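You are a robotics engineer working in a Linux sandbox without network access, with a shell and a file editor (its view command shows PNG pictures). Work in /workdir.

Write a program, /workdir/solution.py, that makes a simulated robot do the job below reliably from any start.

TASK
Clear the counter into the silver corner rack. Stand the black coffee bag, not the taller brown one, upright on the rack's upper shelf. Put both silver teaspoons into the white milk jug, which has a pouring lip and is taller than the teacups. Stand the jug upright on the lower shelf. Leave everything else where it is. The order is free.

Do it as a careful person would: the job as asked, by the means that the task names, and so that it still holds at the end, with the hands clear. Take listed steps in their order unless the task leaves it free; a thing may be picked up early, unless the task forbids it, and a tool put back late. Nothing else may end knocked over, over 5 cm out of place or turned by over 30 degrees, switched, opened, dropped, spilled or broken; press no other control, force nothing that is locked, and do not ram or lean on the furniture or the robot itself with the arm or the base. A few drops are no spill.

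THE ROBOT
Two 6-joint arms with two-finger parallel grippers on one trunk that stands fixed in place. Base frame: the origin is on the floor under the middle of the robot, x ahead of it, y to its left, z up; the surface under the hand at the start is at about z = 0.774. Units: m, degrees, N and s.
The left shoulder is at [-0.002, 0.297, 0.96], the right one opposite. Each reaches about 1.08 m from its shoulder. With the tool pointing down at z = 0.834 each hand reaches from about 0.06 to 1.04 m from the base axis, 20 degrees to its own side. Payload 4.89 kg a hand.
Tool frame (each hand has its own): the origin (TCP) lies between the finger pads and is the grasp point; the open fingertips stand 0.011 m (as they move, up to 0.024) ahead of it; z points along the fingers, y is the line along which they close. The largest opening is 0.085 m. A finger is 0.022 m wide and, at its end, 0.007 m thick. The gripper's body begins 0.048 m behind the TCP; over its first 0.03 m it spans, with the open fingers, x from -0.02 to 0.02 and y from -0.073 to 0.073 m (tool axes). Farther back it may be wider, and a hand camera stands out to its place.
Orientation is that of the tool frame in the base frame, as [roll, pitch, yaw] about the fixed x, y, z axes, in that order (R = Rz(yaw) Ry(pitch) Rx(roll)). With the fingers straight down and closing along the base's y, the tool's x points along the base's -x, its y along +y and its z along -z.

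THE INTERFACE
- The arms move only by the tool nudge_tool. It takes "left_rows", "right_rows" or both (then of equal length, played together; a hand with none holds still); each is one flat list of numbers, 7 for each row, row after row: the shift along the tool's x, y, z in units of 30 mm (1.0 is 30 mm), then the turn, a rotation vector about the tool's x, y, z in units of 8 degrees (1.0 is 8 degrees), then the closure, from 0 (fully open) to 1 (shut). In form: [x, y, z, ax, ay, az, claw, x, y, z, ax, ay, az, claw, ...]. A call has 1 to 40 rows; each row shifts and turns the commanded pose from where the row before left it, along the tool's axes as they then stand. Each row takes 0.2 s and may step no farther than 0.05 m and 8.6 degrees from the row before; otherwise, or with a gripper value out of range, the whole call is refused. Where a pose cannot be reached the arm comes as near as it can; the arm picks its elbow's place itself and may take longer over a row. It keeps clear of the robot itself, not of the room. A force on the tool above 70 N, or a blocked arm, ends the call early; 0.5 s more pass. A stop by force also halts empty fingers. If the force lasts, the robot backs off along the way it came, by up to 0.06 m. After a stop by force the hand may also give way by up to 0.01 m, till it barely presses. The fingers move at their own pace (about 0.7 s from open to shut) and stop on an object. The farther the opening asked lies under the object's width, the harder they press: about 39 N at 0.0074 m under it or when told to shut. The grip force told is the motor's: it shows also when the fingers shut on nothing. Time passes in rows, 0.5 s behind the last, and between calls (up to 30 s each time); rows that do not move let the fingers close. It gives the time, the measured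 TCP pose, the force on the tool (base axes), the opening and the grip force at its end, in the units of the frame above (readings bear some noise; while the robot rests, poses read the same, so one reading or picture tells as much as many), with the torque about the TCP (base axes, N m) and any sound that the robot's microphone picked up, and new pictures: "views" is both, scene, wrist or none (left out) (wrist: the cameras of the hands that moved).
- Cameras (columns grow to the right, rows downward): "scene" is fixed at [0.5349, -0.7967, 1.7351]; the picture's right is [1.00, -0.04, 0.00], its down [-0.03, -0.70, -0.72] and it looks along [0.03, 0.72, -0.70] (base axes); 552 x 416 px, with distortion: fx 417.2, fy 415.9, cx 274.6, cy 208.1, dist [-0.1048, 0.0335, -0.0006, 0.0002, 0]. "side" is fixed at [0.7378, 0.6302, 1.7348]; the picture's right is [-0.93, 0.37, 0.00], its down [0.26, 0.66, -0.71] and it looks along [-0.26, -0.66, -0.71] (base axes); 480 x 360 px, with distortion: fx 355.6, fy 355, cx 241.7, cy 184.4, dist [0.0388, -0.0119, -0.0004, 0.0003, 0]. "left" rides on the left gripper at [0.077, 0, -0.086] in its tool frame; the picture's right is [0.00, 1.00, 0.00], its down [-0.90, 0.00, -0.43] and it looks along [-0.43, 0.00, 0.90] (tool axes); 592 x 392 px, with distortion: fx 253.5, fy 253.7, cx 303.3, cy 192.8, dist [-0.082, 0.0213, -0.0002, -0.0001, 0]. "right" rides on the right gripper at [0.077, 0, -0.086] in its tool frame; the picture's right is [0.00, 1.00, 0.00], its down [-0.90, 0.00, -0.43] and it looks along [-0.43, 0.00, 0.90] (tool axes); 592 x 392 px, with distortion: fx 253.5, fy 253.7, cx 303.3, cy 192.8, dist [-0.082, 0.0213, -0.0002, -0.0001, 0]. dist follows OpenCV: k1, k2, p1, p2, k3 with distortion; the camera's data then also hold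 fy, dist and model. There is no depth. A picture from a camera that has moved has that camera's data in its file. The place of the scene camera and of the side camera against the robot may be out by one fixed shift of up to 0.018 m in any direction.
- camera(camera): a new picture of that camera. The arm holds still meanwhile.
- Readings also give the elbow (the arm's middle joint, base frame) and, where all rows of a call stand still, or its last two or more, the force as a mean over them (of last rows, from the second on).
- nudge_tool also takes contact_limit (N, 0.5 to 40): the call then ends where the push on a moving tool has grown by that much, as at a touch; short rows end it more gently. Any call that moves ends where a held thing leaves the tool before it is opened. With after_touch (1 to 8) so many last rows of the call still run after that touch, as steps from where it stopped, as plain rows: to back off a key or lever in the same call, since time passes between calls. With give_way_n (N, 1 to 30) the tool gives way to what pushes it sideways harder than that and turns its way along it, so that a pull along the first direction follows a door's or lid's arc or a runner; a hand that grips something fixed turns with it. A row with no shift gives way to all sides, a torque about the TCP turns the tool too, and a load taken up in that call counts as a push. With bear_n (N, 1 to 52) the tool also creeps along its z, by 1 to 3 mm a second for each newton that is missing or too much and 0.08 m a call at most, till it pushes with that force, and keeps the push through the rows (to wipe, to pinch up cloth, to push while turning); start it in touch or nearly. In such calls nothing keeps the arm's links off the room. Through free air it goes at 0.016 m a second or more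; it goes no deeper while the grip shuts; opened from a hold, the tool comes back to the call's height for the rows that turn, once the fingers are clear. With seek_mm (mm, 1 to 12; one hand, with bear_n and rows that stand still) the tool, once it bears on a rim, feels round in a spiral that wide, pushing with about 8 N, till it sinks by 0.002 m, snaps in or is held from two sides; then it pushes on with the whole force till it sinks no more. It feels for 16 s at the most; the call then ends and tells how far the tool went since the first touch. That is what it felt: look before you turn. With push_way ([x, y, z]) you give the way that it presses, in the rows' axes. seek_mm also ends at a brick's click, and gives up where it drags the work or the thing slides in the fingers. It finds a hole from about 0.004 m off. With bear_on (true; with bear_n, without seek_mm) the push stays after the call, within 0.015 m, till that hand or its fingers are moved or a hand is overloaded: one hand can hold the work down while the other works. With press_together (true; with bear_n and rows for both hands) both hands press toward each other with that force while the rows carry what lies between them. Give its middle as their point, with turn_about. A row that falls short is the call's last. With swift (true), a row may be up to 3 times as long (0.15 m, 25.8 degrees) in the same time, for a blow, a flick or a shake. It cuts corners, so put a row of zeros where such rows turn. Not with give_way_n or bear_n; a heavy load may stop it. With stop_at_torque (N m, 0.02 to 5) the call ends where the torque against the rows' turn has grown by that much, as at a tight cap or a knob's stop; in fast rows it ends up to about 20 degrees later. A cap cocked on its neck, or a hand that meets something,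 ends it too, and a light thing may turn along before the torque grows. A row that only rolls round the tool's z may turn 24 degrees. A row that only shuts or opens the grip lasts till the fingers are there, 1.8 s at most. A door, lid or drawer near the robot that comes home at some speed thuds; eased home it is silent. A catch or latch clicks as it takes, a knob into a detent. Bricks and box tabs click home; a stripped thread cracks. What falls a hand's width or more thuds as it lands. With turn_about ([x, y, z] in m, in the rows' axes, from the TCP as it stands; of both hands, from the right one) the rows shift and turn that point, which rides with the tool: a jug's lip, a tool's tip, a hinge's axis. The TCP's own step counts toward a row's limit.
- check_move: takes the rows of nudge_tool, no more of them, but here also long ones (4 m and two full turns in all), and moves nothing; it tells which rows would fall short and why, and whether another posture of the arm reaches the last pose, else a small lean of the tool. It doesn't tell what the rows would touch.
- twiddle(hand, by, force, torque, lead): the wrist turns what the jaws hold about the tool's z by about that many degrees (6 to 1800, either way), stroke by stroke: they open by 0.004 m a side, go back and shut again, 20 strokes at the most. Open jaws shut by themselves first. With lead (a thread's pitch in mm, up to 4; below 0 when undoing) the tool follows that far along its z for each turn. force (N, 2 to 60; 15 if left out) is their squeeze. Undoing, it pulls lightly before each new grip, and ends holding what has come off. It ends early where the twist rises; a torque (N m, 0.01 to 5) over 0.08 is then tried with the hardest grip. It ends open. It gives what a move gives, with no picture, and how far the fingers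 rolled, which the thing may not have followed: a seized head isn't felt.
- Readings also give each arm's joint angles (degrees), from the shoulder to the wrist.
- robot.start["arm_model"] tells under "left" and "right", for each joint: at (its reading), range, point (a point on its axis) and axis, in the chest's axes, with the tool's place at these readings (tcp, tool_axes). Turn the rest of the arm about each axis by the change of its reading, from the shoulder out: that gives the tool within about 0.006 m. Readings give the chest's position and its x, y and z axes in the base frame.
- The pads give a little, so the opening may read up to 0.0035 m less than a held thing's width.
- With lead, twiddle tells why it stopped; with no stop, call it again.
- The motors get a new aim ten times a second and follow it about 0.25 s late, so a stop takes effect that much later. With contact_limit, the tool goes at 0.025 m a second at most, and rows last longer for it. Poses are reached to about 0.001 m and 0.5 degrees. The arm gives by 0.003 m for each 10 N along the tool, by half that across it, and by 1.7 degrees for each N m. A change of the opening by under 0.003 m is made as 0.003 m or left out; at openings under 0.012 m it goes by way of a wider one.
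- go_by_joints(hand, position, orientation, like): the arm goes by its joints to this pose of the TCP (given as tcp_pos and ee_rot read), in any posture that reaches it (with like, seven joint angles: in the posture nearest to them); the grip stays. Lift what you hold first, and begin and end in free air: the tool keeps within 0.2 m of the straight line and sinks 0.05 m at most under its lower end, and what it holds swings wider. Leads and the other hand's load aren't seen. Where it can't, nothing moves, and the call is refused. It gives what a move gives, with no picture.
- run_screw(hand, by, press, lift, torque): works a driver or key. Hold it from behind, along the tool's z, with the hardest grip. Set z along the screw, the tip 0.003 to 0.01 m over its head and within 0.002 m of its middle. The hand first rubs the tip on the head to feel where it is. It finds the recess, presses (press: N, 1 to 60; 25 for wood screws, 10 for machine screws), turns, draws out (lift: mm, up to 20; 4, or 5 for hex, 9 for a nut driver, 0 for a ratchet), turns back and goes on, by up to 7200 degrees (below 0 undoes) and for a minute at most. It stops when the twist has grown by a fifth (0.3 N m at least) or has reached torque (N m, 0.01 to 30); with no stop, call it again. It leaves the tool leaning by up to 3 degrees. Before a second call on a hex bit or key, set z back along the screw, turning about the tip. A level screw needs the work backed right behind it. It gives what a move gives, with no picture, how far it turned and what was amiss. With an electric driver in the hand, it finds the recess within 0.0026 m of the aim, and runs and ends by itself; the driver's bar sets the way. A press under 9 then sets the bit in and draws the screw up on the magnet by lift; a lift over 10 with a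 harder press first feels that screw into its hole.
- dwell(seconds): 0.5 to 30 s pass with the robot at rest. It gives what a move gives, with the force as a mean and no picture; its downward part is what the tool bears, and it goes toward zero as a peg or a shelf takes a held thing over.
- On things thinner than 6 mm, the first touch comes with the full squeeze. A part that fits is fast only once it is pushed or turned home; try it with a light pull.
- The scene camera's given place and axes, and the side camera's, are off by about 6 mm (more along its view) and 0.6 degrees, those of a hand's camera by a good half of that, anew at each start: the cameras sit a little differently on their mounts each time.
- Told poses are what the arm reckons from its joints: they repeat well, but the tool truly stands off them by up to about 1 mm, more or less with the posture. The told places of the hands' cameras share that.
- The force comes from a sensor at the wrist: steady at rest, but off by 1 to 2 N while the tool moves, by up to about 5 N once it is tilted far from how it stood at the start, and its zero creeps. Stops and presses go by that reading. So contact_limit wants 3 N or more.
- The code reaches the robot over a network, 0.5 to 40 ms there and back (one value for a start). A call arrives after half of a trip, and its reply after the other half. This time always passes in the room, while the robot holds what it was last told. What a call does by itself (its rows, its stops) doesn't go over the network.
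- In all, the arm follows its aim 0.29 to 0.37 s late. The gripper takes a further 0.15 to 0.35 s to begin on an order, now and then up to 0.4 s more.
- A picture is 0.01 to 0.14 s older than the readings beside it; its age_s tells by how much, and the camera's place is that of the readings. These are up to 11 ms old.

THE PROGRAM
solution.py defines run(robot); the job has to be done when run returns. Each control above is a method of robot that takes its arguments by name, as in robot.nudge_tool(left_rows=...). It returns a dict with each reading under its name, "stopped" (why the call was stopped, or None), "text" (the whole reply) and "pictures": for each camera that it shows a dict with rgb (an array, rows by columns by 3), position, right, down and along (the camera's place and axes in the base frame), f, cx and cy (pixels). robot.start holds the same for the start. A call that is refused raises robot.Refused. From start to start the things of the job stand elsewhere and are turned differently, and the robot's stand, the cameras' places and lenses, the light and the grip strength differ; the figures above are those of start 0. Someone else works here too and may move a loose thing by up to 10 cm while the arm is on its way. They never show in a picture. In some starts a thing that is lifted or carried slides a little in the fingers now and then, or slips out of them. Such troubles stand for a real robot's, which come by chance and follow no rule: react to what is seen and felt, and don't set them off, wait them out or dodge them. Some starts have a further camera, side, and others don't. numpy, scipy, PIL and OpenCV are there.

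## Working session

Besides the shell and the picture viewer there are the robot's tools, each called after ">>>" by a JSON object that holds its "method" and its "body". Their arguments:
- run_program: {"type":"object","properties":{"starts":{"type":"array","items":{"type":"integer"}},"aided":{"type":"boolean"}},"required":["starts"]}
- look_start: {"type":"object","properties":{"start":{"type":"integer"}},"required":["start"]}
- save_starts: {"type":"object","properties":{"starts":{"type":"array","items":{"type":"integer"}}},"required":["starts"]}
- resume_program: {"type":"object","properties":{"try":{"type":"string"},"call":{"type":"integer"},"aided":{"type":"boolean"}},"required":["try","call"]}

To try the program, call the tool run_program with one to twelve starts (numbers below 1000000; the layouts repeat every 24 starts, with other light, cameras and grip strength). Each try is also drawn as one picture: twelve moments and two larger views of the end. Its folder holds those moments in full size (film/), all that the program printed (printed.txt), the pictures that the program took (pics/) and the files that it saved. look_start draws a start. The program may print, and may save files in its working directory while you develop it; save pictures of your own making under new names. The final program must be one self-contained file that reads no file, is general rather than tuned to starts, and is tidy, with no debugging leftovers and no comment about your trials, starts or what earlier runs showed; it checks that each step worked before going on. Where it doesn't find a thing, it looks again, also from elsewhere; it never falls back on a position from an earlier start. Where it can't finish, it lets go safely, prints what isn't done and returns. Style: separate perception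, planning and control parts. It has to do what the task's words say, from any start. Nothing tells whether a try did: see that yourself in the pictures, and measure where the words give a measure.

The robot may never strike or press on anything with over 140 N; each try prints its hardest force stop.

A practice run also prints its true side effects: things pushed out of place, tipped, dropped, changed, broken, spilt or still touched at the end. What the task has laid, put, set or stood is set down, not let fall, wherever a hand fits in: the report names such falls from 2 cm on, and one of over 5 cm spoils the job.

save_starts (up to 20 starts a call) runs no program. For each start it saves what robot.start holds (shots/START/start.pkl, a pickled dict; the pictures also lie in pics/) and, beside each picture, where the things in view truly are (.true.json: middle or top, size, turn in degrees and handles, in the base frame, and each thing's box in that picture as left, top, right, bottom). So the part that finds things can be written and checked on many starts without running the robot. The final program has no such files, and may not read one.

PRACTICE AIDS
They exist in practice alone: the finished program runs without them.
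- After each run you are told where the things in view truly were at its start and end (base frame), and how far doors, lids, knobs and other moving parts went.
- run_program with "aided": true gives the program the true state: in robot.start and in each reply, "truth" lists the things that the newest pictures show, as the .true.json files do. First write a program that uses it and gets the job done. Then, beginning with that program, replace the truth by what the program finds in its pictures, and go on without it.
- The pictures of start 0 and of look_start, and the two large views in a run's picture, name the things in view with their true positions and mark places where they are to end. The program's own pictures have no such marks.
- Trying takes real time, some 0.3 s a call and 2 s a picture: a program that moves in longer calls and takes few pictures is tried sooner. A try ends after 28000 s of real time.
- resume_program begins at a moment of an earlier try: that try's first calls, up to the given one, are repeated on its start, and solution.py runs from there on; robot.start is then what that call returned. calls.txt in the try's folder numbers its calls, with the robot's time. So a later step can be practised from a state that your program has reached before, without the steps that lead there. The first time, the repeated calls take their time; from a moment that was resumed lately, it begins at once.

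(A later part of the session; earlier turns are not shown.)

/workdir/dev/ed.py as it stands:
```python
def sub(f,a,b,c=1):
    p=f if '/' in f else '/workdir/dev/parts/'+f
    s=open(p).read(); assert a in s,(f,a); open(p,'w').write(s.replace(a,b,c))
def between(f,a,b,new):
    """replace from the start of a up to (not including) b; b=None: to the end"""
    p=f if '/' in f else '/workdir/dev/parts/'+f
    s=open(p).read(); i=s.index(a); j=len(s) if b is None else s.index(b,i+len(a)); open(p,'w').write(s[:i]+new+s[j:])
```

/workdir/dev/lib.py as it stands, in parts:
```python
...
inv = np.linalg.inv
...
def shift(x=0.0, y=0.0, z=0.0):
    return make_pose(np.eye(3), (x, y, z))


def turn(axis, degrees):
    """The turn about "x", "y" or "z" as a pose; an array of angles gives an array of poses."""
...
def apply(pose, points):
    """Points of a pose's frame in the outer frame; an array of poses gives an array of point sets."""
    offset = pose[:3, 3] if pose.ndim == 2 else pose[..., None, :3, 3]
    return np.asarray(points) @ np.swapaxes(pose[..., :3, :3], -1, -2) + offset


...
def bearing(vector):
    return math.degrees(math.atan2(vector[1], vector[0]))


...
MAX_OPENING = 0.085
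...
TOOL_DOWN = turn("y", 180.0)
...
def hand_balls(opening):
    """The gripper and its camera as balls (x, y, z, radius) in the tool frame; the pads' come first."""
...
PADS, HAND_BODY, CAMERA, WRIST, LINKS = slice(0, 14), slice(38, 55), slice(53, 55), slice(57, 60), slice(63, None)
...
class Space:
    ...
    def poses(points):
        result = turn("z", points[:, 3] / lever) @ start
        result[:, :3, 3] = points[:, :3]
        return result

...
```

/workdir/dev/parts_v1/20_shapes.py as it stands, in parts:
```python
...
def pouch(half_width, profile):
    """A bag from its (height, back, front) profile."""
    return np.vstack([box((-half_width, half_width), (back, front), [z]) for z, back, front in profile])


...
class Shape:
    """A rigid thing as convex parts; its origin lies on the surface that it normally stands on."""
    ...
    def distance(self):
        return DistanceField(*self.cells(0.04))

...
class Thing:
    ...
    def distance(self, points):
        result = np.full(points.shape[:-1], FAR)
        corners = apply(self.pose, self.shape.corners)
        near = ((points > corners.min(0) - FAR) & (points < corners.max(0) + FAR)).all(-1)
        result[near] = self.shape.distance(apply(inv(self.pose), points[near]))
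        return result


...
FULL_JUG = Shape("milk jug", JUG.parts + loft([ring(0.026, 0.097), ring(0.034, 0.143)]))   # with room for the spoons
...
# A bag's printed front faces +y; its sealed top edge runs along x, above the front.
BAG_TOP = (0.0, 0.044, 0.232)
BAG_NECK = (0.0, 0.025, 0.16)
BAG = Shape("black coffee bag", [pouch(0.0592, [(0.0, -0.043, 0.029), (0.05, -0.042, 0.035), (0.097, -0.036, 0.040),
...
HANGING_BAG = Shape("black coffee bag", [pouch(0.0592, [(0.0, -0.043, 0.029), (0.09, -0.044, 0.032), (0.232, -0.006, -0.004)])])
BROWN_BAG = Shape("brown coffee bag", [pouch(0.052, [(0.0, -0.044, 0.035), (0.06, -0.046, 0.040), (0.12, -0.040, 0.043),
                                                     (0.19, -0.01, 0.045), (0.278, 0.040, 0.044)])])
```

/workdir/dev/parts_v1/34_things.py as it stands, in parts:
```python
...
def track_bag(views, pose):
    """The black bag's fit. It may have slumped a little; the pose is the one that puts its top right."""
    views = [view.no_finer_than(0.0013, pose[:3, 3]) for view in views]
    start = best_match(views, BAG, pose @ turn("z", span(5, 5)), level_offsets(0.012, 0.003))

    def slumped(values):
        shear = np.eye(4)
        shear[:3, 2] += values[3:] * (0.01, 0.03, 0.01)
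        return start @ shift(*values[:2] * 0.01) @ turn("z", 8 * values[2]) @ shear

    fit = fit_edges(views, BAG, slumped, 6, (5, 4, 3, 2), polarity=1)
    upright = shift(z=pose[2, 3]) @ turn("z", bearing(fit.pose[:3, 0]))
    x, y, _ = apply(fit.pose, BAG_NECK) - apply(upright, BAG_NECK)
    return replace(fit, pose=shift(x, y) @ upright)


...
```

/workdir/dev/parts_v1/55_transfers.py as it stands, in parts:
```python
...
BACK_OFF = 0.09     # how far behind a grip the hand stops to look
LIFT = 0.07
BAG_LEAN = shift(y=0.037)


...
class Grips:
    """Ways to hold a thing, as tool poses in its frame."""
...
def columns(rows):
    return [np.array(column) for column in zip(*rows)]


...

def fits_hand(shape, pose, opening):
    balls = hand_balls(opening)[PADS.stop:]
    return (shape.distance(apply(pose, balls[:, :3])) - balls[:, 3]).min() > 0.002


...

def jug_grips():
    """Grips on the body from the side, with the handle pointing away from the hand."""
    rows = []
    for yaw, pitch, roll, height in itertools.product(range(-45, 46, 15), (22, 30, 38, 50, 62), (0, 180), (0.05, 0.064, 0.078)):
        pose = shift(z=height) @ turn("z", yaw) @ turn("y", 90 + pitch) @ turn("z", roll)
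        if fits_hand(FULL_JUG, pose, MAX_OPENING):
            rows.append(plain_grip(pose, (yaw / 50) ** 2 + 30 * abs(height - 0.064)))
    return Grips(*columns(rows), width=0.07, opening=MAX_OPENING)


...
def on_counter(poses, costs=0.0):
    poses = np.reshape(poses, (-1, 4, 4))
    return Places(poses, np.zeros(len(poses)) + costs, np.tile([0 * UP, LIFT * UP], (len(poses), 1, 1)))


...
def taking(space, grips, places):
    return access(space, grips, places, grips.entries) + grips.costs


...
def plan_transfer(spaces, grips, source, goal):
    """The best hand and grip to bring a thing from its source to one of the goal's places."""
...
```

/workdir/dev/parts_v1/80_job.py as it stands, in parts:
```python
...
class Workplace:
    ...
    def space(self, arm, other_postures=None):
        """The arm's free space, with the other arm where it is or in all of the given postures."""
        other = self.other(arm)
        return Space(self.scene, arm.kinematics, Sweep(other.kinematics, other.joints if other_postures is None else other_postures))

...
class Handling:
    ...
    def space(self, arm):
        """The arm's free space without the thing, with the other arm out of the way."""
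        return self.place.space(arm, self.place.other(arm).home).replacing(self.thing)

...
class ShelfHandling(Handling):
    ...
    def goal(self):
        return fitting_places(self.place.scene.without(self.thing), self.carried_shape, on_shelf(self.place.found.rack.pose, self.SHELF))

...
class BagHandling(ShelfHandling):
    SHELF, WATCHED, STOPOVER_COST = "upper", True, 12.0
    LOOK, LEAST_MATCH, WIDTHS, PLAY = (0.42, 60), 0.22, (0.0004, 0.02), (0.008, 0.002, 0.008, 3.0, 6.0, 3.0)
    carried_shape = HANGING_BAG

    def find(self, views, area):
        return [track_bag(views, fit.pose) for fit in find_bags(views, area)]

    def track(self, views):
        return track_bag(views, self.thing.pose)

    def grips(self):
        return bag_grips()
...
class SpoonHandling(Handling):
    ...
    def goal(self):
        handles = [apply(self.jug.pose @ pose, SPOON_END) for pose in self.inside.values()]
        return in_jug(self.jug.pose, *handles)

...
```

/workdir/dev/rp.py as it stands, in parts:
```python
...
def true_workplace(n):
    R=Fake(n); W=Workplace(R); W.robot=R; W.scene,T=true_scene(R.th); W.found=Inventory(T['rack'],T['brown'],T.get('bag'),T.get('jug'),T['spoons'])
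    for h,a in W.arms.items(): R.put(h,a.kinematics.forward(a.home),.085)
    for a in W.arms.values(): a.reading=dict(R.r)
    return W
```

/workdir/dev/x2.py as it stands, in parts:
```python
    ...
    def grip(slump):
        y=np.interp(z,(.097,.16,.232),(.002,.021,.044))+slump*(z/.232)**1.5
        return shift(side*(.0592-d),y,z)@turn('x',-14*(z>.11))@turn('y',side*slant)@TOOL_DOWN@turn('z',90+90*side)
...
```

```bash
cd /workdir; for s in 0 4 6 7 10 14 15 17 18 22; do grep -hE '== loc| R |Error' runs/013_start$s/trace.txt | cut -d' ' -f2- | sed -E 's/  +/ /g; s/\[ /[/g; s/ True//; s/open\[[^]]*\] //'; done
```

```text
== loc 52 0.024 0.1
R 28 29 F6.9 5.7 shut[4 -2 -2] lift[9 -4 25] tilt -88 1 back[-4 0 -1]
R 28 30 F7.6 6.5 shut[4 2 -1] lift[6 3 29] tilt -103 -5 back[-6 4 0]
R 20 22 F9.4 8.9 shut[3 4 -1] lift[4 6 29] tilt -102 -104 back[-8 7 0]
R 20 21 F9.1 8.6 shut[2 2 -1] lift[5 4 31] tilt -104 1 back[-8 7 0]
R 34 35 F4.2 2.6 shut[3 1 0] lift[5 5 29] tilt -88 0 back[-7 9 0]
R 14 16 F9.2 8.6 shut[2 3 -1] lift[4 3 30] tilt -89 1 back[-7 7 -1]
== loc 52 0.024 0.1
R 28 30 F6.0 3.7 shut[-3 -4 -2] lift[-10 -6 14] tilt 53 -0 back[14 1 -4]
R 28 28 F2.2 2.1 shut[-4 2 -2] lift[-5 3 29] tilt 87 -5 back[5 4 1]
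R 20 20 F4.1 1.9 shut[-2 2 -1] lift[-6 3 28] tilt 87 -4 back[9 2 -1]
R 20 21 F3.1 2.9 shut[-2 -2 0] lift[-6 1 25] tilt 19 92 back[13 4 -2]
R 34 36 F4.0 2.8 shut[-2 1 -1] lift[-7 2 30] tilt 12 102 back[5 9 0]
R 14 16 F8.2 7.5 shut[-1 -1 -1] lift[-3 2 30] tilt 13 104 back[8 6 0]
== loc 45 0.016 0.1
R 28 30 F5.2 3.8 shut[1 -4 -3] lift[7 -6 21] tilt -80 0 back[-8 -1 -1]
R 28 30 F6.2 4.9 shut[2 1 -2] lift[7 2 23] tilt -88 2 back[-9 5 0]
R 20 22 F7.8 5.5 shut[1 0 -2] lift[4 3 25] tilt -87 3 back[-10 2 0]
R 20 22 F8.7 6.0 shut[1 1 -1] lift[4 2 27] tilt -89 2 back[-10 3 -1]
R 34 35 F3.6 2.0 shut[2 0 0] lift[9 2 17] tilt -69 0 back[-12 7 -2]
R 14 16 F10.7 8.9 shut[3 4 -2] lift[4 5 29] tilt -87 -2 back[-6 4 -1]
== loc 45 0.016 0.1
R 28 28 F1.5 1.2 shut[-1 -3 -2] lift[-7 -4 19] tilt 14 94 back[10 1 -2]
R 28 30 F6.3 5.3 shut[-2 2 -1] lift[-7 4 25] tilt 9 99 back[8 7 0]
R 20 21 F3.2 2.3 shut[-1 2 -1] lift[-8 4 23] tilt 14 95 back[10 5 -1]
R 20 22 F8.1 6.4 shut[0 0 -1] lift[-2 4 28] tilt 12 103 back[9 7 0]
R 34 34 F3.7 1.9 shut[-2 0 0] lift[-8 4 18] tilt 24 87 back[14 8 -1]
R 14 16 F9.8 8.7 shut[-1 4 -3] lift[-4 5 26] tilt 8 101 back[7 6 -2]
== loc 52 0.024 0.08
R 28 30 F5.4 2.6 shut[4 -5 -6] lift[21 -6 1] tilt -71 -46 back[0 27 -37]
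== loc 52 0.024 0.08
R 28 30 F6.7 6.2 shut[-3 1 -4] lift[-7 1 25] tilt 102 103 back[-1 2 -1]
R 28 30 F8.1 7.5 shut[-3 8 -4] lift[-6 9 26] tilt 108 102 back[1 11 -1]
R 20 23 F10.1 7.4 shut[-2 11 -5] lift[-5 13 24] tilt 99 97 back[5 19 -4]
R 20 23 F8.9 7.7 shut[-5 15 -7] lift[-8 16 23] tilt 104 94 back[2 64 -23]
== loc 45 0.016 0.08
R 28 29 F5.7 4.9 shut[0 1 -4] lift[-6 -2 23] tilt -4 -4 back[6 -3 -1]
R 28 29 F6.7 5.8 shut[-2 6 -3] lift[-6 7 24] tilt -3 -4 back[4 3 0]
R 20 22 F5.7 4.9 shut[-1 5 -4] lift[-4 9 23] tilt -5 -5 back[6 3 0]
R 20 22 F5.4 3.6 shut[-1 7 -4] lift[-10 8 19] tilt 6 94 back[7 5 -1]
R 34 35 F6.0 5.1 shut[-2 7 -3] lift[-8 8 23] tilt -6 -7 back[5 6 0]
R 14 16 F10.0 8.3 shut[-1 8 -4] lift[-6 7 23] tilt -6 -4 back[5 7 -2]
== loc 45 0.016 0.08
R 28 28 F1.2 0.2 shut[0 19 -4] lift[-13 18 8] tilt 16 85 back[11 21 -5]
R 28 27 F7.3 6.3 shut[-3 7 -4] lift[-7 9 24] tilt -6 -7 back[5 7 0]
R 20 19 F9.0 6.6 shut[0 6 -4] lift[-5 5 24] tilt 8 98 back[8 11 -2]
R 20 20 F0.6 0.1 shut[0 10 -5] lift[-6 9 17] tilt 9 89 back[10 18 -6]
R 34 34 F3.1 0.2 shut[-2 12 -3] lift[-22 12 7] tilt 6 81 back[0 34 -9]
== loc 45 0.028 0.09
R 28 30 F8.7 8.1 shut[2 -1 -1] lift[3 -3 29] tilt -104 1 back[-6 0 0]
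R 28 30 F8.1 7.2 shut[3 0 0] lift[5 2 29] tilt -88 1 back[-5 6 1]
R 20 22 F10.1 8.7 shut[2 0 0] lift[4 1 30] tilt -102 -5 back[-5 5 0]
R 20 22 F8.8 8.0 shut[2 0 1] lift[3 2 32] tilt -103 1 back[-5 7 1]
R 34 34 F0.6 0.4 shut[2 -2 1] lift[10 0 11] tilt -82 4 back[-7 1 -1]
R 14 17 F12.8 10.8 shut[3 3 0] lift[3 4 32] tilt -98 -101 back[-5 3 1]
== loc 45 0.028 0.09
R 28 30 F8.7 7.7 shut[1 -4 -1] lift[4 -3 29] tilt -104 -106 back[-5 1 0]
R 28 30 F8.2 7.4 shut[4 0 -1] lift[5 2 30] tilt -104 -6 back[-3 6 0]
R 20 22 F7.2 6.4 shut[1 0 -1] lift[4 1 29] tilt -103 -5 back[-4 7 -1]
R 20 22 F8.3 7.6 shut[2 -1 1] lift[4 0 31] tilt -88 1 back[-5 7 1]
R 34 34 F0.8 0.2 shut[3 -4 2] lift[10 -2 12] tilt -82 3 back[-6 -1 0]
R 14 17 F12.5 10.8 shut[2 0 0] lift[4 1 32] tilt -98 5 back[-5 2 1]
```

```bash
cd /workdir/dev
python3 - <<'E'
from ed import *
sub('55_transfers.py','BAG_LEAN = shift(y=0.037)\n','')
between('55_transfers.py','def fits_hand','def jug_grips','''def hand_room(shape, pose, opening):
    """The clearance between a shape and the hand behind its pads."""
    balls = hand_balls(opening)[PADS.stop:]
    return (shape.distance(apply(pose, balls[:, :3])) - balls[:, 3]).min()


def bag_grips():
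    """Grips from either side, deep on the filled belly. The empty top gives way to the hand, but cannot be held."""
    rows = []
    for side, slant, yaw, roll in itertools.product((1, -1), (42, 47, 52, 58, 65, 72), (-8, 0, 8), (0, 180)):
        depth = np.interp(slant, (42, 72), (0.028, 0.038))
        pose = shift(side * (BAG_HALF_WIDTH - depth), 0.004, 0.1) @ turn("z", yaw) @ turn("x", -3) @ turn("y", side * slant)
        pose = pose @ TOOL_DOWN @ turn("z", roll)
        way = [shift(z=up) @ pose @ shift(z=-back) for back, up in ((BACK_OFF, 0.02), (0.055, 0.02), (0.02, 0.018), (0.0, 0.0))]
        if hand_room(BAG, pose, MAX_OPENING) > -0.014:
            rows.append((pose, way, way[::-1], ((72 - slant) / 20) ** 2 + abs(yaw) / 8))
    return Grips(*columns(rows), width=0.028, opening=MAX_OPENING)


''')
sub('55_transfers.py','fits_hand(FULL_JUG, pose, MAX_OPENING)','hand_room(FULL_JUG, pose, MAX_OPENING) > 0.002')
between('20_shapes.py','BAG_TOP =','BROWN_BAG =','''BAG_HALF_WIDTH = 0.0592
BAG_BELLY = (0.0, 0.003, 0.1)
BAG = Shape("black coffee bag", [pouch(BAG_HALF_WIDTH, [(0.0, -0.043, 0.029), (0.05, -0.042, 0.035), (0.097, -0.036, 0.040),
                                                        (0.16, -0.002, 0.044), (0.232, 0.043, 0.045)])])
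''')
sub('34_things.py','BAG_NECK','BAG_BELLY',2); sub('34_things.py','puts its top right','puts its belly right')
sub('80_job.py','    carried_shape = HANGING_BAG\n','')
E
./build.sh -; cat > t31.py <<'E'
from rp import *
G=bag_grips(); print(len(G.poses))
def desc(p): return (int(np.sign(p[0,3])),round(np.degrees(np.arccos(-p[2,2]))),'up' if p[2,0]>0 else 'dn')
print(sorted({desc(p) for p in G.poses if p[0,3]>0}))
for n in range(24):
    W=true_workplace(n)
    h=BagHandling(W,W.found.bag); sp={k:h.space(a) for k,a in W.arms.items()}; L=inv(W.found.rack.pose)@h.thing.pose; goal=h.goal(); out=[]
    t=plan_transfer(sp,G,on_counter(h.thing.pose),goal)
    print(n,L[:2,3].round(2),round(bearing(L[:3,0])),t.hand and t.hand[0],round(t.cost,1),t.hand and desc(t.grip.poses[0]),'take',[round(taking(s,G,on_counter(h.thing.pose)).min(),1).item() for s in sp.values()])
E
export OMP_NUM_THREADS=1; python3 t31.py
```

```text
70
[(1, 42, 'dn'), (1, 42, 'up'), (1, 47, 'dn'), (1, 47, 'up'), (1, 52, 'dn'), (1, 52, 'up'), (1, 58, 'dn'), (1, 58, 'up'), (1, 65, 'dn'), (1, 65, 'up'), (1, 72, 'dn'), (1, 72, 'up')]
0 [-0.05 -0.32] 27 r 1.1 (-1, 58, 'up') take [inf, 0.6]
1 [ 0.09 -0.29] -90 None inf None take [inf, inf]
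2 [-0.04 -0.45] -78 r 5.3 (-1, 47, 'dn') take [inf, 4.1]
3 [-0.05 -0.27] 135 r 2.0 (1, 52, 'up') take [inf, 1.5]
4 [ 0.01 -0.26] -176 r 1.3 (1, 58, 'dn') take [inf, 0.6]
5 [-0.05 -0.29] -59 r 3.9 (-1, 52, 'up') take [inf, 3.4]
6 [-0.04 -0.33] 3 r 1.4 (-1, 58, 'dn') take [inf, 0.7]
7 [-0.02 -0.25] 165 r 1.4 (1, 58, 'dn') take [2.6, 0.7]
8 [ 0.04 -0.25] 134 r 6.2 (1, 52, 'dn') take [inf, 5.6]
9 [-0.02 -0.3 ] 95 r 23.6 (-1, 42, 'up') take [inf, 23.1]
10 [-0.01 -0.27] 21 r 1.3 (-1, 58, 'dn') take [inf, 0.6]
11 [ 0.06 -0.25] 56 r 3.4 (-1, 58, 'up') take [inf, 2.9]
12 [ 0.01 -0.25] 53 r 1.4 (-1, 65, 'dn') take [inf, 0.4]
13 [ 0.07 -0.25] 60 r 5.8 (-1, 42, 'up') take [inf, 5.3]
14 [-0.03 -0.24] -175 r 1.3 (1, 58, 'dn') take [inf, 0.7]
15 [-0.04 -0.29] 168 r 1.4 (1, 58, 'dn') take [inf, 0.7]
16 [ 0.06 -0.25] 37 r 1.5 (-1, 58, 'up') take [inf, 1.0]
17 [-0.03 -0.29] 168 r 1.3 (1, 58, 'dn') take [inf, 0.7]
18 [ 0.04 -0.28] 14 r 1.4 (-1, 58, 'dn') take [inf, 0.7]
19 [ 0.05 -0.23] -2 r 1.4 (-1, 58, 'dn') take [inf, 0.7]
20 [ 0.03 -0.3 ] 165 r 1.7 (1, 58, 'up') take [inf, 1.1]
21 [-0.03 -0.35] -93 r 13.7 (1, 52, 'up') take [inf, 13.1]
22 [ 0.06 -0.31] 22 r 3.4 (-1, 58, 'dn') take [inf, 2.7]
23 [-0.04 -0.3 ] -101 r 2.7 (1, 58, 'up') take [inf, 2.1]
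```

```bash
cd /workdir; ls dev dev/parts; wc -l dev/parts/*
```

```text
dev:
aid1.py
base0.py
build.sh
cam0.py
common.py
corr003.npy
dv.py
ed.py
ex1.py
ex2.py
fake.py
lib.py
parts
parts_v1
rp.py
sheet.py
t1.py
t10.py
t11.py
t12.py
t13.py
t14.py
t15.py
t16.py
t17.py
t18.py
t19.py
t2.py
t20.py
t21.py
t22.py
t3.py
t30.py
t31.py
t4.py
t5.py
t6.py
t7.py
t8.py
t9.py
tr.sh
tracing.py
x1.py
x2.py

dev/parts:
10_geometry.py
20_shapes.py
25_robot.py
30_pictures.py
32_cameras.py
34_things.py
36_room.py
50_space.py
55_transfers.py
70_control.py
80_job.py
  134 dev/parts/10_geometry.py
  158 dev/parts/20_shapes.py
  118 dev/parts/25_robot.py
  199 dev/parts/30_pictures.py
  108 dev/parts/32_cameras.py
  248 dev/parts/34_things.py
  132 dev/parts/36_room.py
  222 dev/parts/50_space.py
  224 dev/parts/55_transfers.py
  108 dev/parts/70_control.py
  524 dev/parts/80_job.py
 2175 total
```

```bash
cd /workdir/dev/parts; cat 10_geometry.py 20_shapes.py 25_robot.py
```

```text
"""Clear the counter into the corner rack.

The black coffee bag is stood on the upper shelf, both teaspoons go into the
milk jug, and the jug is stood on the lower shelf.

Parts: geometry, shapes, perception, planning, control, and the job itself.
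Lengths are in metres and angles in degrees; a pose is a 4 x 4 matrix.
"""
import contextlib
import copy
import itertools
import math
from dataclasses import dataclass, field, replace
from functools import cached_property

import cv2
import numpy as np
from scipy import ndimage
from scipy.optimize import least_squares
from scipy.spatial import ConvexHull, KDTree
from scipy.spatial.transform import Rotation

# =============================================================================
# Geometry
# =============================================================================

HANDS = ("left", "right")
UP = np.array([0.0, 0.0, 1.0])
inv = np.linalg.inv
norm = np.linalg.norm


def make_pose(axes, position):
    pose = np.eye(4)
    pose[:3, :3], pose[:3, 3] = axes, position
    return pose


def shift(x=0.0, y=0.0, z=0.0):
    return make_pose(np.eye(3), (x, y, z))


def turn(axis, degrees):
    """The turn about "x", "y" or "z" as a pose; an array of angles gives an array of poses."""
    angle = np.radians(degrees)
    i, j = {"x": (1, 2), "y": (2, 0), "z": (0, 1)}[axis]
    pose = np.zeros(np.shape(angle) + (4, 4)) + np.eye(4)
    pose[..., i, i] = pose[..., j, j] = np.cos(angle)
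    pose[..., j, i] = np.sin(angle)
    pose[..., i, j] = -np.sin(angle)
    return pose


def twist(vector):
    """The pose given by a shift and a rotation vector."""
    return make_pose(cv2.Rodrigues(np.radians(vector[3:]))[0], vector[:3])


def untwist(pose):
    return np.r_[pose[:3, 3], Rotation.from_matrix(pose[:3, :3]).as_rotvec(degrees=True)]


def apply(pose, points):
    """Points of a pose's frame in the outer frame; an array of poses gives an array of point sets."""
    offset = pose[:3, 3] if pose.ndim == 2 else pose[..., None, :3, 3]
    return np.asarray(points) @ np.swapaxes(pose[..., :3, :3], -1, -2) + offset


def unit(vectors):
    return vectors / np.maximum(norm(vectors, axis=-1, keepdims=True), 1e-12)


def wrap(degrees):
    return (degrees + 180.0) % 360.0 - 180.0


def bearing(vector):
    return math.degrees(math.atan2(vector[1], vector[0]))


def tilt(pose):
    """The angle between a pose's z axis and the vertical."""
    return math.degrees(math.acos(np.clip(pose[2, 2], -1.0, 1.0)))


def gap(a, b):
    """The distance and the angle between two poses."""
    step = untwist(inv(a) @ b)
    return norm(step[:3]), norm(step[3:])


def glide(a, b, step=0.01, angle=3.0):
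    """Poses along the straight way from a to b, both included."""
    way = untwist(inv(a) @ b)
    count = max(1, math.ceil(max(norm(way[:3]) / step, norm(way[3:]) / angle)))
    return np.array([a @ twist(way * part) for part in np.linspace(0.0, 1.0, count + 1)])


def glide_through(poses, step=0.01, angle=3.0):
    legs = [glide(a, b, step, angle)[1:] for a, b in zip(poses, poses[1:])]
    return np.concatenate([[poses[0]], *legs])


def lattice(*axes):
    """All combinations of the values on the axes, as an array of points."""
    return np.stack(np.meshgrid(*axes, indexing="ij"), axis=-1)


def span(reach, step):
    """Values from -reach to reach, with zero among them."""
    count = round(reach / step)
    return np.arange(-count, count + 1) * step


class DistanceField:
    """The distance to the filled cells of a grid."""

    def __init__(self, filled, origin, step):
        self.origin, self.step = np.asarray(origin), step
        self.last = np.array(filled.shape) - 1
        levels = np.arange(filled.shape[2], dtype=np.float32)
        sideways = np.dstack([cv2.distanceTransform(np.uint8(~layer), cv2.DIST_L2, 5) for layer in np.moveaxis(filled, 2, 0)])
        self.values = np.dstack([np.hypot(sideways, levels - level).min(2) for level in levels])
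        self.values[filled] = 1 - ndimage.distance_transform_cdt(filled)[filled]
        self.values *= step

    def __call__(self, points):
        cell = (points - self.origin) / self.step
        inside = np.clip(cell, 0, self.last)
        beyond = cell - inside
        index = (inside + 0.5).astype(np.intp)
        return (self.values[index[..., 0], index[..., 1], index[..., 2]]
                + 0.7 * self.step * np.sqrt(np.einsum("...i,...i", beyond, beyond)))


# =============================================================================
# Shapes
# =============================================================================

FAR = 0.08    # distances beyond this do not matter


def box(xs, ys, zs):
    return lattice(xs, ys, zs).reshape(-1, 3)


def ring(radius, z, count=24):
    angle = np.linspace(0.0, 2 * math.pi, count, endpoint=False)
    return np.c_[radius * np.cos(angle), radius * np.sin(angle), np.full(count, z)]


def loft(sections):
    """The convex parts between each cross-section and the next."""
    return [np.vstack(pair) for pair in zip(sections, sections[1:])]


def pouch(half_width, profile):
    """A bag from its (height, back, front) profile."""
    return np.vstack([box((-half_width, half_width), (back, front), [z]) for z, back, front in profile])


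@dataclass(eq=False)
class Shape:
    """A rigid thing as convex parts; its origin lies on the surface that it normally stands on."""
    name: str
    parts: list
    mouth: np.ndarray = None

    @cached_property
    def corners(self):
        return np.vstack(self.parts)

    @cached_property
    def middle(self):
        return np.array([0.0, 0.0, self.corners[:, 2].max() / 2])

    def cells(self, border):
        """A grid round the shape: which cells are filled, the first one's place, and their size."""
        step = max(0.0025, np.ptp(self.corners, axis=0).min() / 60)
        low, high = self.corners.min(0) - border, self.corners.max(0) + border
        filled = np.zeros(((high - low) / step + 2).astype(int), bool)
        for part in self.parts:
            first, last = ((np.array([part.min(0), part.max(0)]) - low) / step + 0.5).astype(int)
            cells = box(*map(np.arange, first, last + 1))
            for plane in ConvexHull(part).equations:
                cells = cells[(low + step * cells) @ plane[:3] + plane[3] < step / 2]
            filled[tuple(cells.T)] = True
        return filled, low, step

    @cached_property
    def distance(self):
        return DistanceField(*self.cells(0.04))

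    @cached_property
    def skin(self):
        """Points all over the surface, about a centimetre apart."""
        filled, low, step = self.cells(0.005)
        points = np.vstack([self.corners, low + step * np.argwhere(filled & ~ndimage.binary_erosion(filled))])
        return points[np.unique(np.round(points / 0.012), axis=0, return_index=True)[1]]

    def resting(self, attitude):
        """The pose in which the shape, so turned, touches z = 0 with its middle over the origin."""
        x, y, _ = apply(attitude, self.middle)
        return shift(-x, -y, -apply(attitude, self.corners)[:, 2].min()) @ attitude


@dataclass(eq=False)
class Thing:
    shape: Shape
    pose: np.ndarray

    @property
    def middle(self):
        return apply(self.pose, self.shape.middle)

    @property
    def parts(self):
        return [apply(self.pose, part) for part in self.shape.parts]

    def distance(self, points):
        result = np.full(points.shape[:-1], FAR)
        corners = apply(self.pose, self.shape.corners)
        near = ((points > corners.min(0) - FAR) & (points < corners.max(0) + FAR)).all(-1)
        result[near] = self.shape.distance(apply(inv(self.pose), points[near]))
        return result


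def jug_shape():
    """The handle points along +x and the lip along -x."""
    belly = [(0.0265, 0.0), (0.0325, 0.010), (0.0365, 0.022), (0.0375, 0.034), (0.0365, 0.046), (0.0335, 0.060)]
    neck = [belly[-1], (0.0300, 0.076), (0.0295, 0.088), (0.0312, 0.0975)]
    lip = np.array([(-0.0385, 0.003, 0.099), (-0.0385, -0.003, 0.099), (-0.020, 0.024, 0.0975),
                    (-0.020, -0.024, 0.0975), (-0.0295, 0.0, 0.082)])
    loop = np.array([(0.035, 0.028), (0.049, 0.032), (0.062, 0.043), (0.071, 0.056), (0.0725, 0.068),
                     (0.067, 0.080), (0.056, 0.088), (0.043, 0.089), (0.029, 0.082)])
    across = unit(np.gradient(loop, axis=0))[:, ::-1] * (1, -1)
    section = ring(1.0, 0.0, 8)
    handle = [np.c_[x + 0.0045 * a * section[:, 0], 0.007 * section[:, 1], z + 0.0045 * b * section[:, 0]]
              for (x, z), (a, b) in zip(loop, across)]
    parts = [np.vstack([ring(*level) for level in belly]), *loft([ring(*level) for level in neck])]
    mouth = ring(0.0268, 0.0965)
    return Shape("milk jug", parts + [lip] + loft(handle), mouth), Shape("jug's body", parts, mouth)


def spoon_shape():
    """The bowl points along +x."""
    stem = [(-0.070, 0.0036, 0.002), (-0.045, 0.0038, 0.0045), (-0.02, 0.0034, 0.008), (0.005, 0.0024, 0.012),
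            (0.020, 0.0022, 0.013), (0.029, 0.0045, 0.011)]
    oval = ring(1.0, 0.0, 20)
    bowl = np.vstack([oval * (0.0220, 0.0145, 0.0) + (0.048, 0.0, 0.008), oval * (0.008, 0.005, 0.0) + (0.047, 0.0, 0.0)])
    return Shape("teaspoon", [bowl] + loft([box([x], (-w, w), (z - 0.001, z + 0.001)) for x, w, z in stem]))


# The rack's frame has its origin on the counter under the middle of the shelves, with the
# straight sides towards +x (the wall) and +y.
SHELF_HEIGHTS = {"lower": 0.0135, "upper": 0.2635}
RACK_CORNER = np.array([0.105, 0.105])
RACK_RADIUS = 0.259
RIM_HEIGHT = 0.044
# The middles of the flowers that are punched into each shelf.
FLOWERS = np.array([(-110.8, 71.2), (-47.7, 57.8), (12.5, 68.3), (70.2, 68.9), (-92.2, 9.3), (-27.0, -0.1),
                    (36.1, 13.4), (78.6, -26.3), (-49.7, -47.5), (26.5, -41.7), (8.8, -92.0), (71.1, -109.4)]) / 1000


def rack_shape():
    arc = np.radians(np.linspace(183.0, 267.0, 15))
    edge = RACK_CORNER + np.vstack([(0.0, 0.0), (0.012 - RACK_RADIUS, 0.0), RACK_RADIUS * np.c_[np.cos(arc), np.sin(arc)],
                                    (0.0, 0.012 - RACK_RADIUS), (0.0, 0.0)])
    top = SHELF_HEIGHTS["upper"] + RIM_HEIGHT
    parts = [box((x - 0.008, x + 0.008), (0.104, 0.109), (0.0, top)) for x in (-0.108, 0.058)]
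    parts.append(box((0.104, 0.109), (-0.098, -0.082), (0.0, top)))
    parts.append(box((-0.112, 0.062), (0.104, 0.109), (top, top + 0.05)))
    for z in SHELF_HEIGHTS.values():
        parts.append(np.vstack([box([x], [y], (z - 0.002, z)) for x, y in edge]))
        parts += loft([np.vstack([box([x * k], [y * k], (z, z + RIM_HEIGHT)) for k in (1.0, 0.98)]) for x, y in edge])
    return Shape("corner rack", parts)


JUG, JUG_BODY = jug_shape()
FULL_JUG = Shape("milk jug", JUG.parts + loft([ring(0.026, 0.097), ring(0.034, 0.143)]))   # with room for the spoons
RIMLESS_JUG = Shape("milk jug", [part for part in JUG.parts if part[:, 2].max() < 0.08 or part[:, 0].min() > 0])
SPOON = spoon_shape()
SPOON_END = (-0.07, 0.0, 0.002)
RACK = rack_shape()
# A bag's printed front faces +y; its sealed top edge runs along x, above the front.
BAG_HALF_WIDTH = 0.0592
BAG_BELLY = (0.0, 0.003, 0.1)
BAG = Shape("black coffee bag", [pouch(BAG_HALF_WIDTH, [(0.0, -0.043, 0.029), (0.05, -0.042, 0.035), (0.097, -0.036, 0.040),
                                                        (0.16, -0.002, 0.044), (0.232, 0.043, 0.045)])])
BROWN_BAG = Shape("brown coffee bag", [pouch(0.052, [(0.0, -0.044, 0.035), (0.06, -0.046, 0.040), (0.12, -0.040, 0.043),
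                                                     (0.19, -0.01, 0.045), (0.278, 0.040, 0.044)])])


# =============================================================================
# The robot's geometry
# =============================================================================

MAX_OPENING = 0.085
FINGER_HALF_WIDTH = 0.011
TOOL_DOWN = turn("y", 180.0)
HAND_CAMERA = shift(0.077, 0.0, -0.086) @ turn("y", -25.5) @ turn("z", 90.0)


def fingertip(opening):
    """How far the fingertips stand ahead of the TCP."""
    return math.sqrt(0.0571 ** 2 - (opening / 2 - 0.0055) ** 2) - 0.0328


def linkage(opening):
    """The (y, z) places of one finger's pivots: at the palm, at the pad, at the outer knuckle and at the crank."""
    half, tip = opening / 2, fingertip(opening)
    crank = math.radians(33.5) - math.asin((half - 0.0055) / 0.0571)
    return np.array([(0.0132, -0.0775), (half + 0.008, tip - 0.044), (half + 0.026, tip - 0.050),
                     (0.0306 + 0.0317 * math.cos(crank), -0.0835 + 0.0317 * math.sin(crank))])


def hand_parts(opening):
    """The front of the gripper as convex parts in the tool frame."""
    half, tip = opening / 2, fingertip(opening)
    finger = [box((-0.011, 0.011), (half, half + 0.007), (tip - 0.038, tip)),
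              box((-0.008, 0.008), (half, half + 0.014), (tip - 0.045, tip - 0.008)),
              np.vstack([box((-0.018, 0.018), (y - 0.005, y + 0.005), (z - 0.005, z + 0.005)) for y, z in linkage(opening)])]
    palm = np.vstack([box((-0.012, 0.012), (-0.02, 0.02), [-0.048]), box((-0.02, 0.02), (-0.04, 0.04), [-0.075])])
    return finger + [part * (1, -1, 1) for part in finger] + [palm]


def hand_balls(opening):
    """The gripper and its camera as balls (x, y, z, radius) in the tool frame; the pads' come first."""
    half, tip = opening / 2, fingertip(opening)
    palm, pad, knuckle, crank = linkage(opening)
    finger = [(x, half + 0.0035, tip - back, 0.004) for x in (-0.0075, 0.0075) for back in (0.0035, 0.013, 0.026)]
    finger += [(0.0, half + 0.0075, tip - 0.019, 0.007)]
    finger += [(x, y, z, 0.009) for x in (-0.01, 0.01) for y, z in (pad, (palm + pad) / 2, knuckle, (knuckle + crank) / 2, crank)]
    finger += [(0.0, 0.008, -0.068, 0.02), (0.0, 0.025, -0.088, 0.022), (-0.047, 0.012, -0.089, 0.013), (-0.047, 0.012, -0.109, 0.013)]
    balls = [(x, side * y, z, radius) for x, y, z, radius in finger for side in (1, -1)]
    balls += [(*point, 0.012) for point in ring(0.029, -0.108, 8)]
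    balls += [(0.0, 0.0, z, 0.042) for z in (-0.13, -0.16, -0.19)]
    return np.array(balls + [(0.082, 0.0, -0.097, 0.02), (0.055, 0.0, -0.112, 0.01)])


# Which of an arm's balls cover what.
PADS, HAND_BODY, CAMERA, WRIST, LINKS = slice(0, 14), slice(38, 55), slice(53, 55), slice(57, 60), slice(63, None)


class Kinematics:
    """One arm's closed-form kinematics, elbow up and wrist unflipped. The left arm mirrors the right."""

    def __init__(self, hand, model, chest):
        self.mirror = np.diag([1.0, 1.0 if hand == "right" else -1.0, 1.0, 1.0])
        base, shoulder, _, elbow, wrist1, wrist2, wrist3 = np.array(model["point"])
        across, outward = np.array(model["axis"])[[1, 5]]
        self.base = chest @ shift(*base) @ self.mirror
        self.upper = norm(np.cross(elbow - shoulder, across))
        self.fore = norm(np.cross(wrist1 - elbow, across))
        self.aside = abs((wrist2 - base) @ across)
        self.link = abs((wrist3 - wrist2) @ outward)
        self.tool = norm(np.cross(np.array(model["tcp"]) - wrist2, outward))
        self.limits = np.delete(np.array(model["range"]), 2, axis=0) + (4.0, -4.0)
        self.limits[2:4, 0] = (12.0, 25.0)
        self.limits[4] = (18.0, 143.0)

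    def frames(self, joints):
        q = np.moveaxis(np.asarray(joints, float), -1, 0)
        upper = self.base @ turn("z", q[0]) @ turn("y", q[1])
        fore = upper @ shift(z=self.upper) @ turn("y", q[2])
        wrist = fore @ shift(z=self.fore) @ turn("y", -q[3])
        tool = wrist @ shift(self.link, self.aside) @ turn("x", 90 - q[4]) @ TOOL_DOWN @ turn("z", q[5])
        return upper, fore, wrist, tool @ shift(z=self.tool) @ self.mirror

    def forward(self, joints):
        return self.frames(joints)[-1]

    def inverse(self, poses):
        """Joint angles for an array of tool poses; NaN where a pose is out of reach."""
        local = inv(self.base) @ poses @ self.mirror @ shift(z=-self.tool)
        x, y, z = np.moveaxis(local[..., :3, 3], -1, 0)
        with np.errstate(invalid="ignore"):
            radial = np.sqrt(x * x + y * y - self.aside ** 2)
            pan = np.degrees(np.arctan2(y, x) - np.arctan2(self.aside, radial))
            local = turn("z", -pan) @ local
            swing = np.degrees(np.arccos(local[..., 1, 2]))
            pitch = np.arctan2(-local[..., 0, 2], -local[..., 2, 2])
            radial, z = radial - self.link * np.cos(pitch), z + self.link * np.sin(pitch)
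            bend = np.arccos((radial ** 2 + z ** 2 - self.upper ** 2 - self.fore ** 2) / (2 * self.upper * self.fore))
        lean = np.arctan2(radial, z) - np.arctan2(self.fore * np.sin(bend), self.upper + self.fore * np.cos(bend))
        lean, bend, pitch = np.degrees([lean, bend, pitch])
        rest = np.swapaxes(turn("y", pitch) @ turn("x", 90 - swing) @ TOOL_DOWN, -1, -2) @ local
        roll = np.degrees(np.arctan2(rest[..., 1, 0], rest[..., 0, 0]))
        joints = np.stack([pan, lean, bend, wrap(lean + bend - pitch - 100) + 100, swing, roll], axis=-1)
        allowed = ((joints >= self.limits[:, 0]) & (joints <= self.limits[:, 1])).all(-1, keepdims=True)
        return np.where(allowed, joints, np.nan)

    def strain(self, joints):
        """A cost that grows as joints near their limits."""
        room = np.minimum(joints - self.limits[:, 0], self.limits[:, 1] - joints)
        return (np.clip(1 - room / 20.0, 0, 1) ** 2).sum(-1)

    def balls(self, joints, opening):
        """Centres and radii of the balls that cover the hand and, with a margin, the arm."""
        upper, fore, wrist, tool = self.frames(joints)
        links = [(tool, hand_balls(opening)),
                 (tool, [(0, 0, z - self.tool, 0.055) for z in (0.01, -0.035)]),
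                 (wrist, [(0, y, 0, 0.058) for y in (-0.01, 0.04, 0.085)]),
                 (wrist, [(x, self.aside, 0, 0.055) for x in (-0.035, 0.005, 0.05)]),
                 (fore, [(0, 0.007, z, 0.06) for z in np.linspace(0.05, self.fore - 0.05, 6)]),
                 (fore, [(0, y, 0, 0.075) for y in (0.01, 0.08, 0.15)]),
                 (upper, [(0, 0.138, z, 0.07) for z in np.linspace(0.2, self.upper - 0.07, 3)])]
        centres = np.concatenate([apply(frame, np.array(balls)[:, :3]) for frame, balls in links], axis=-2)
        return centres, np.concatenate([np.array(balls)[:, 3] for _, balls in links])
```

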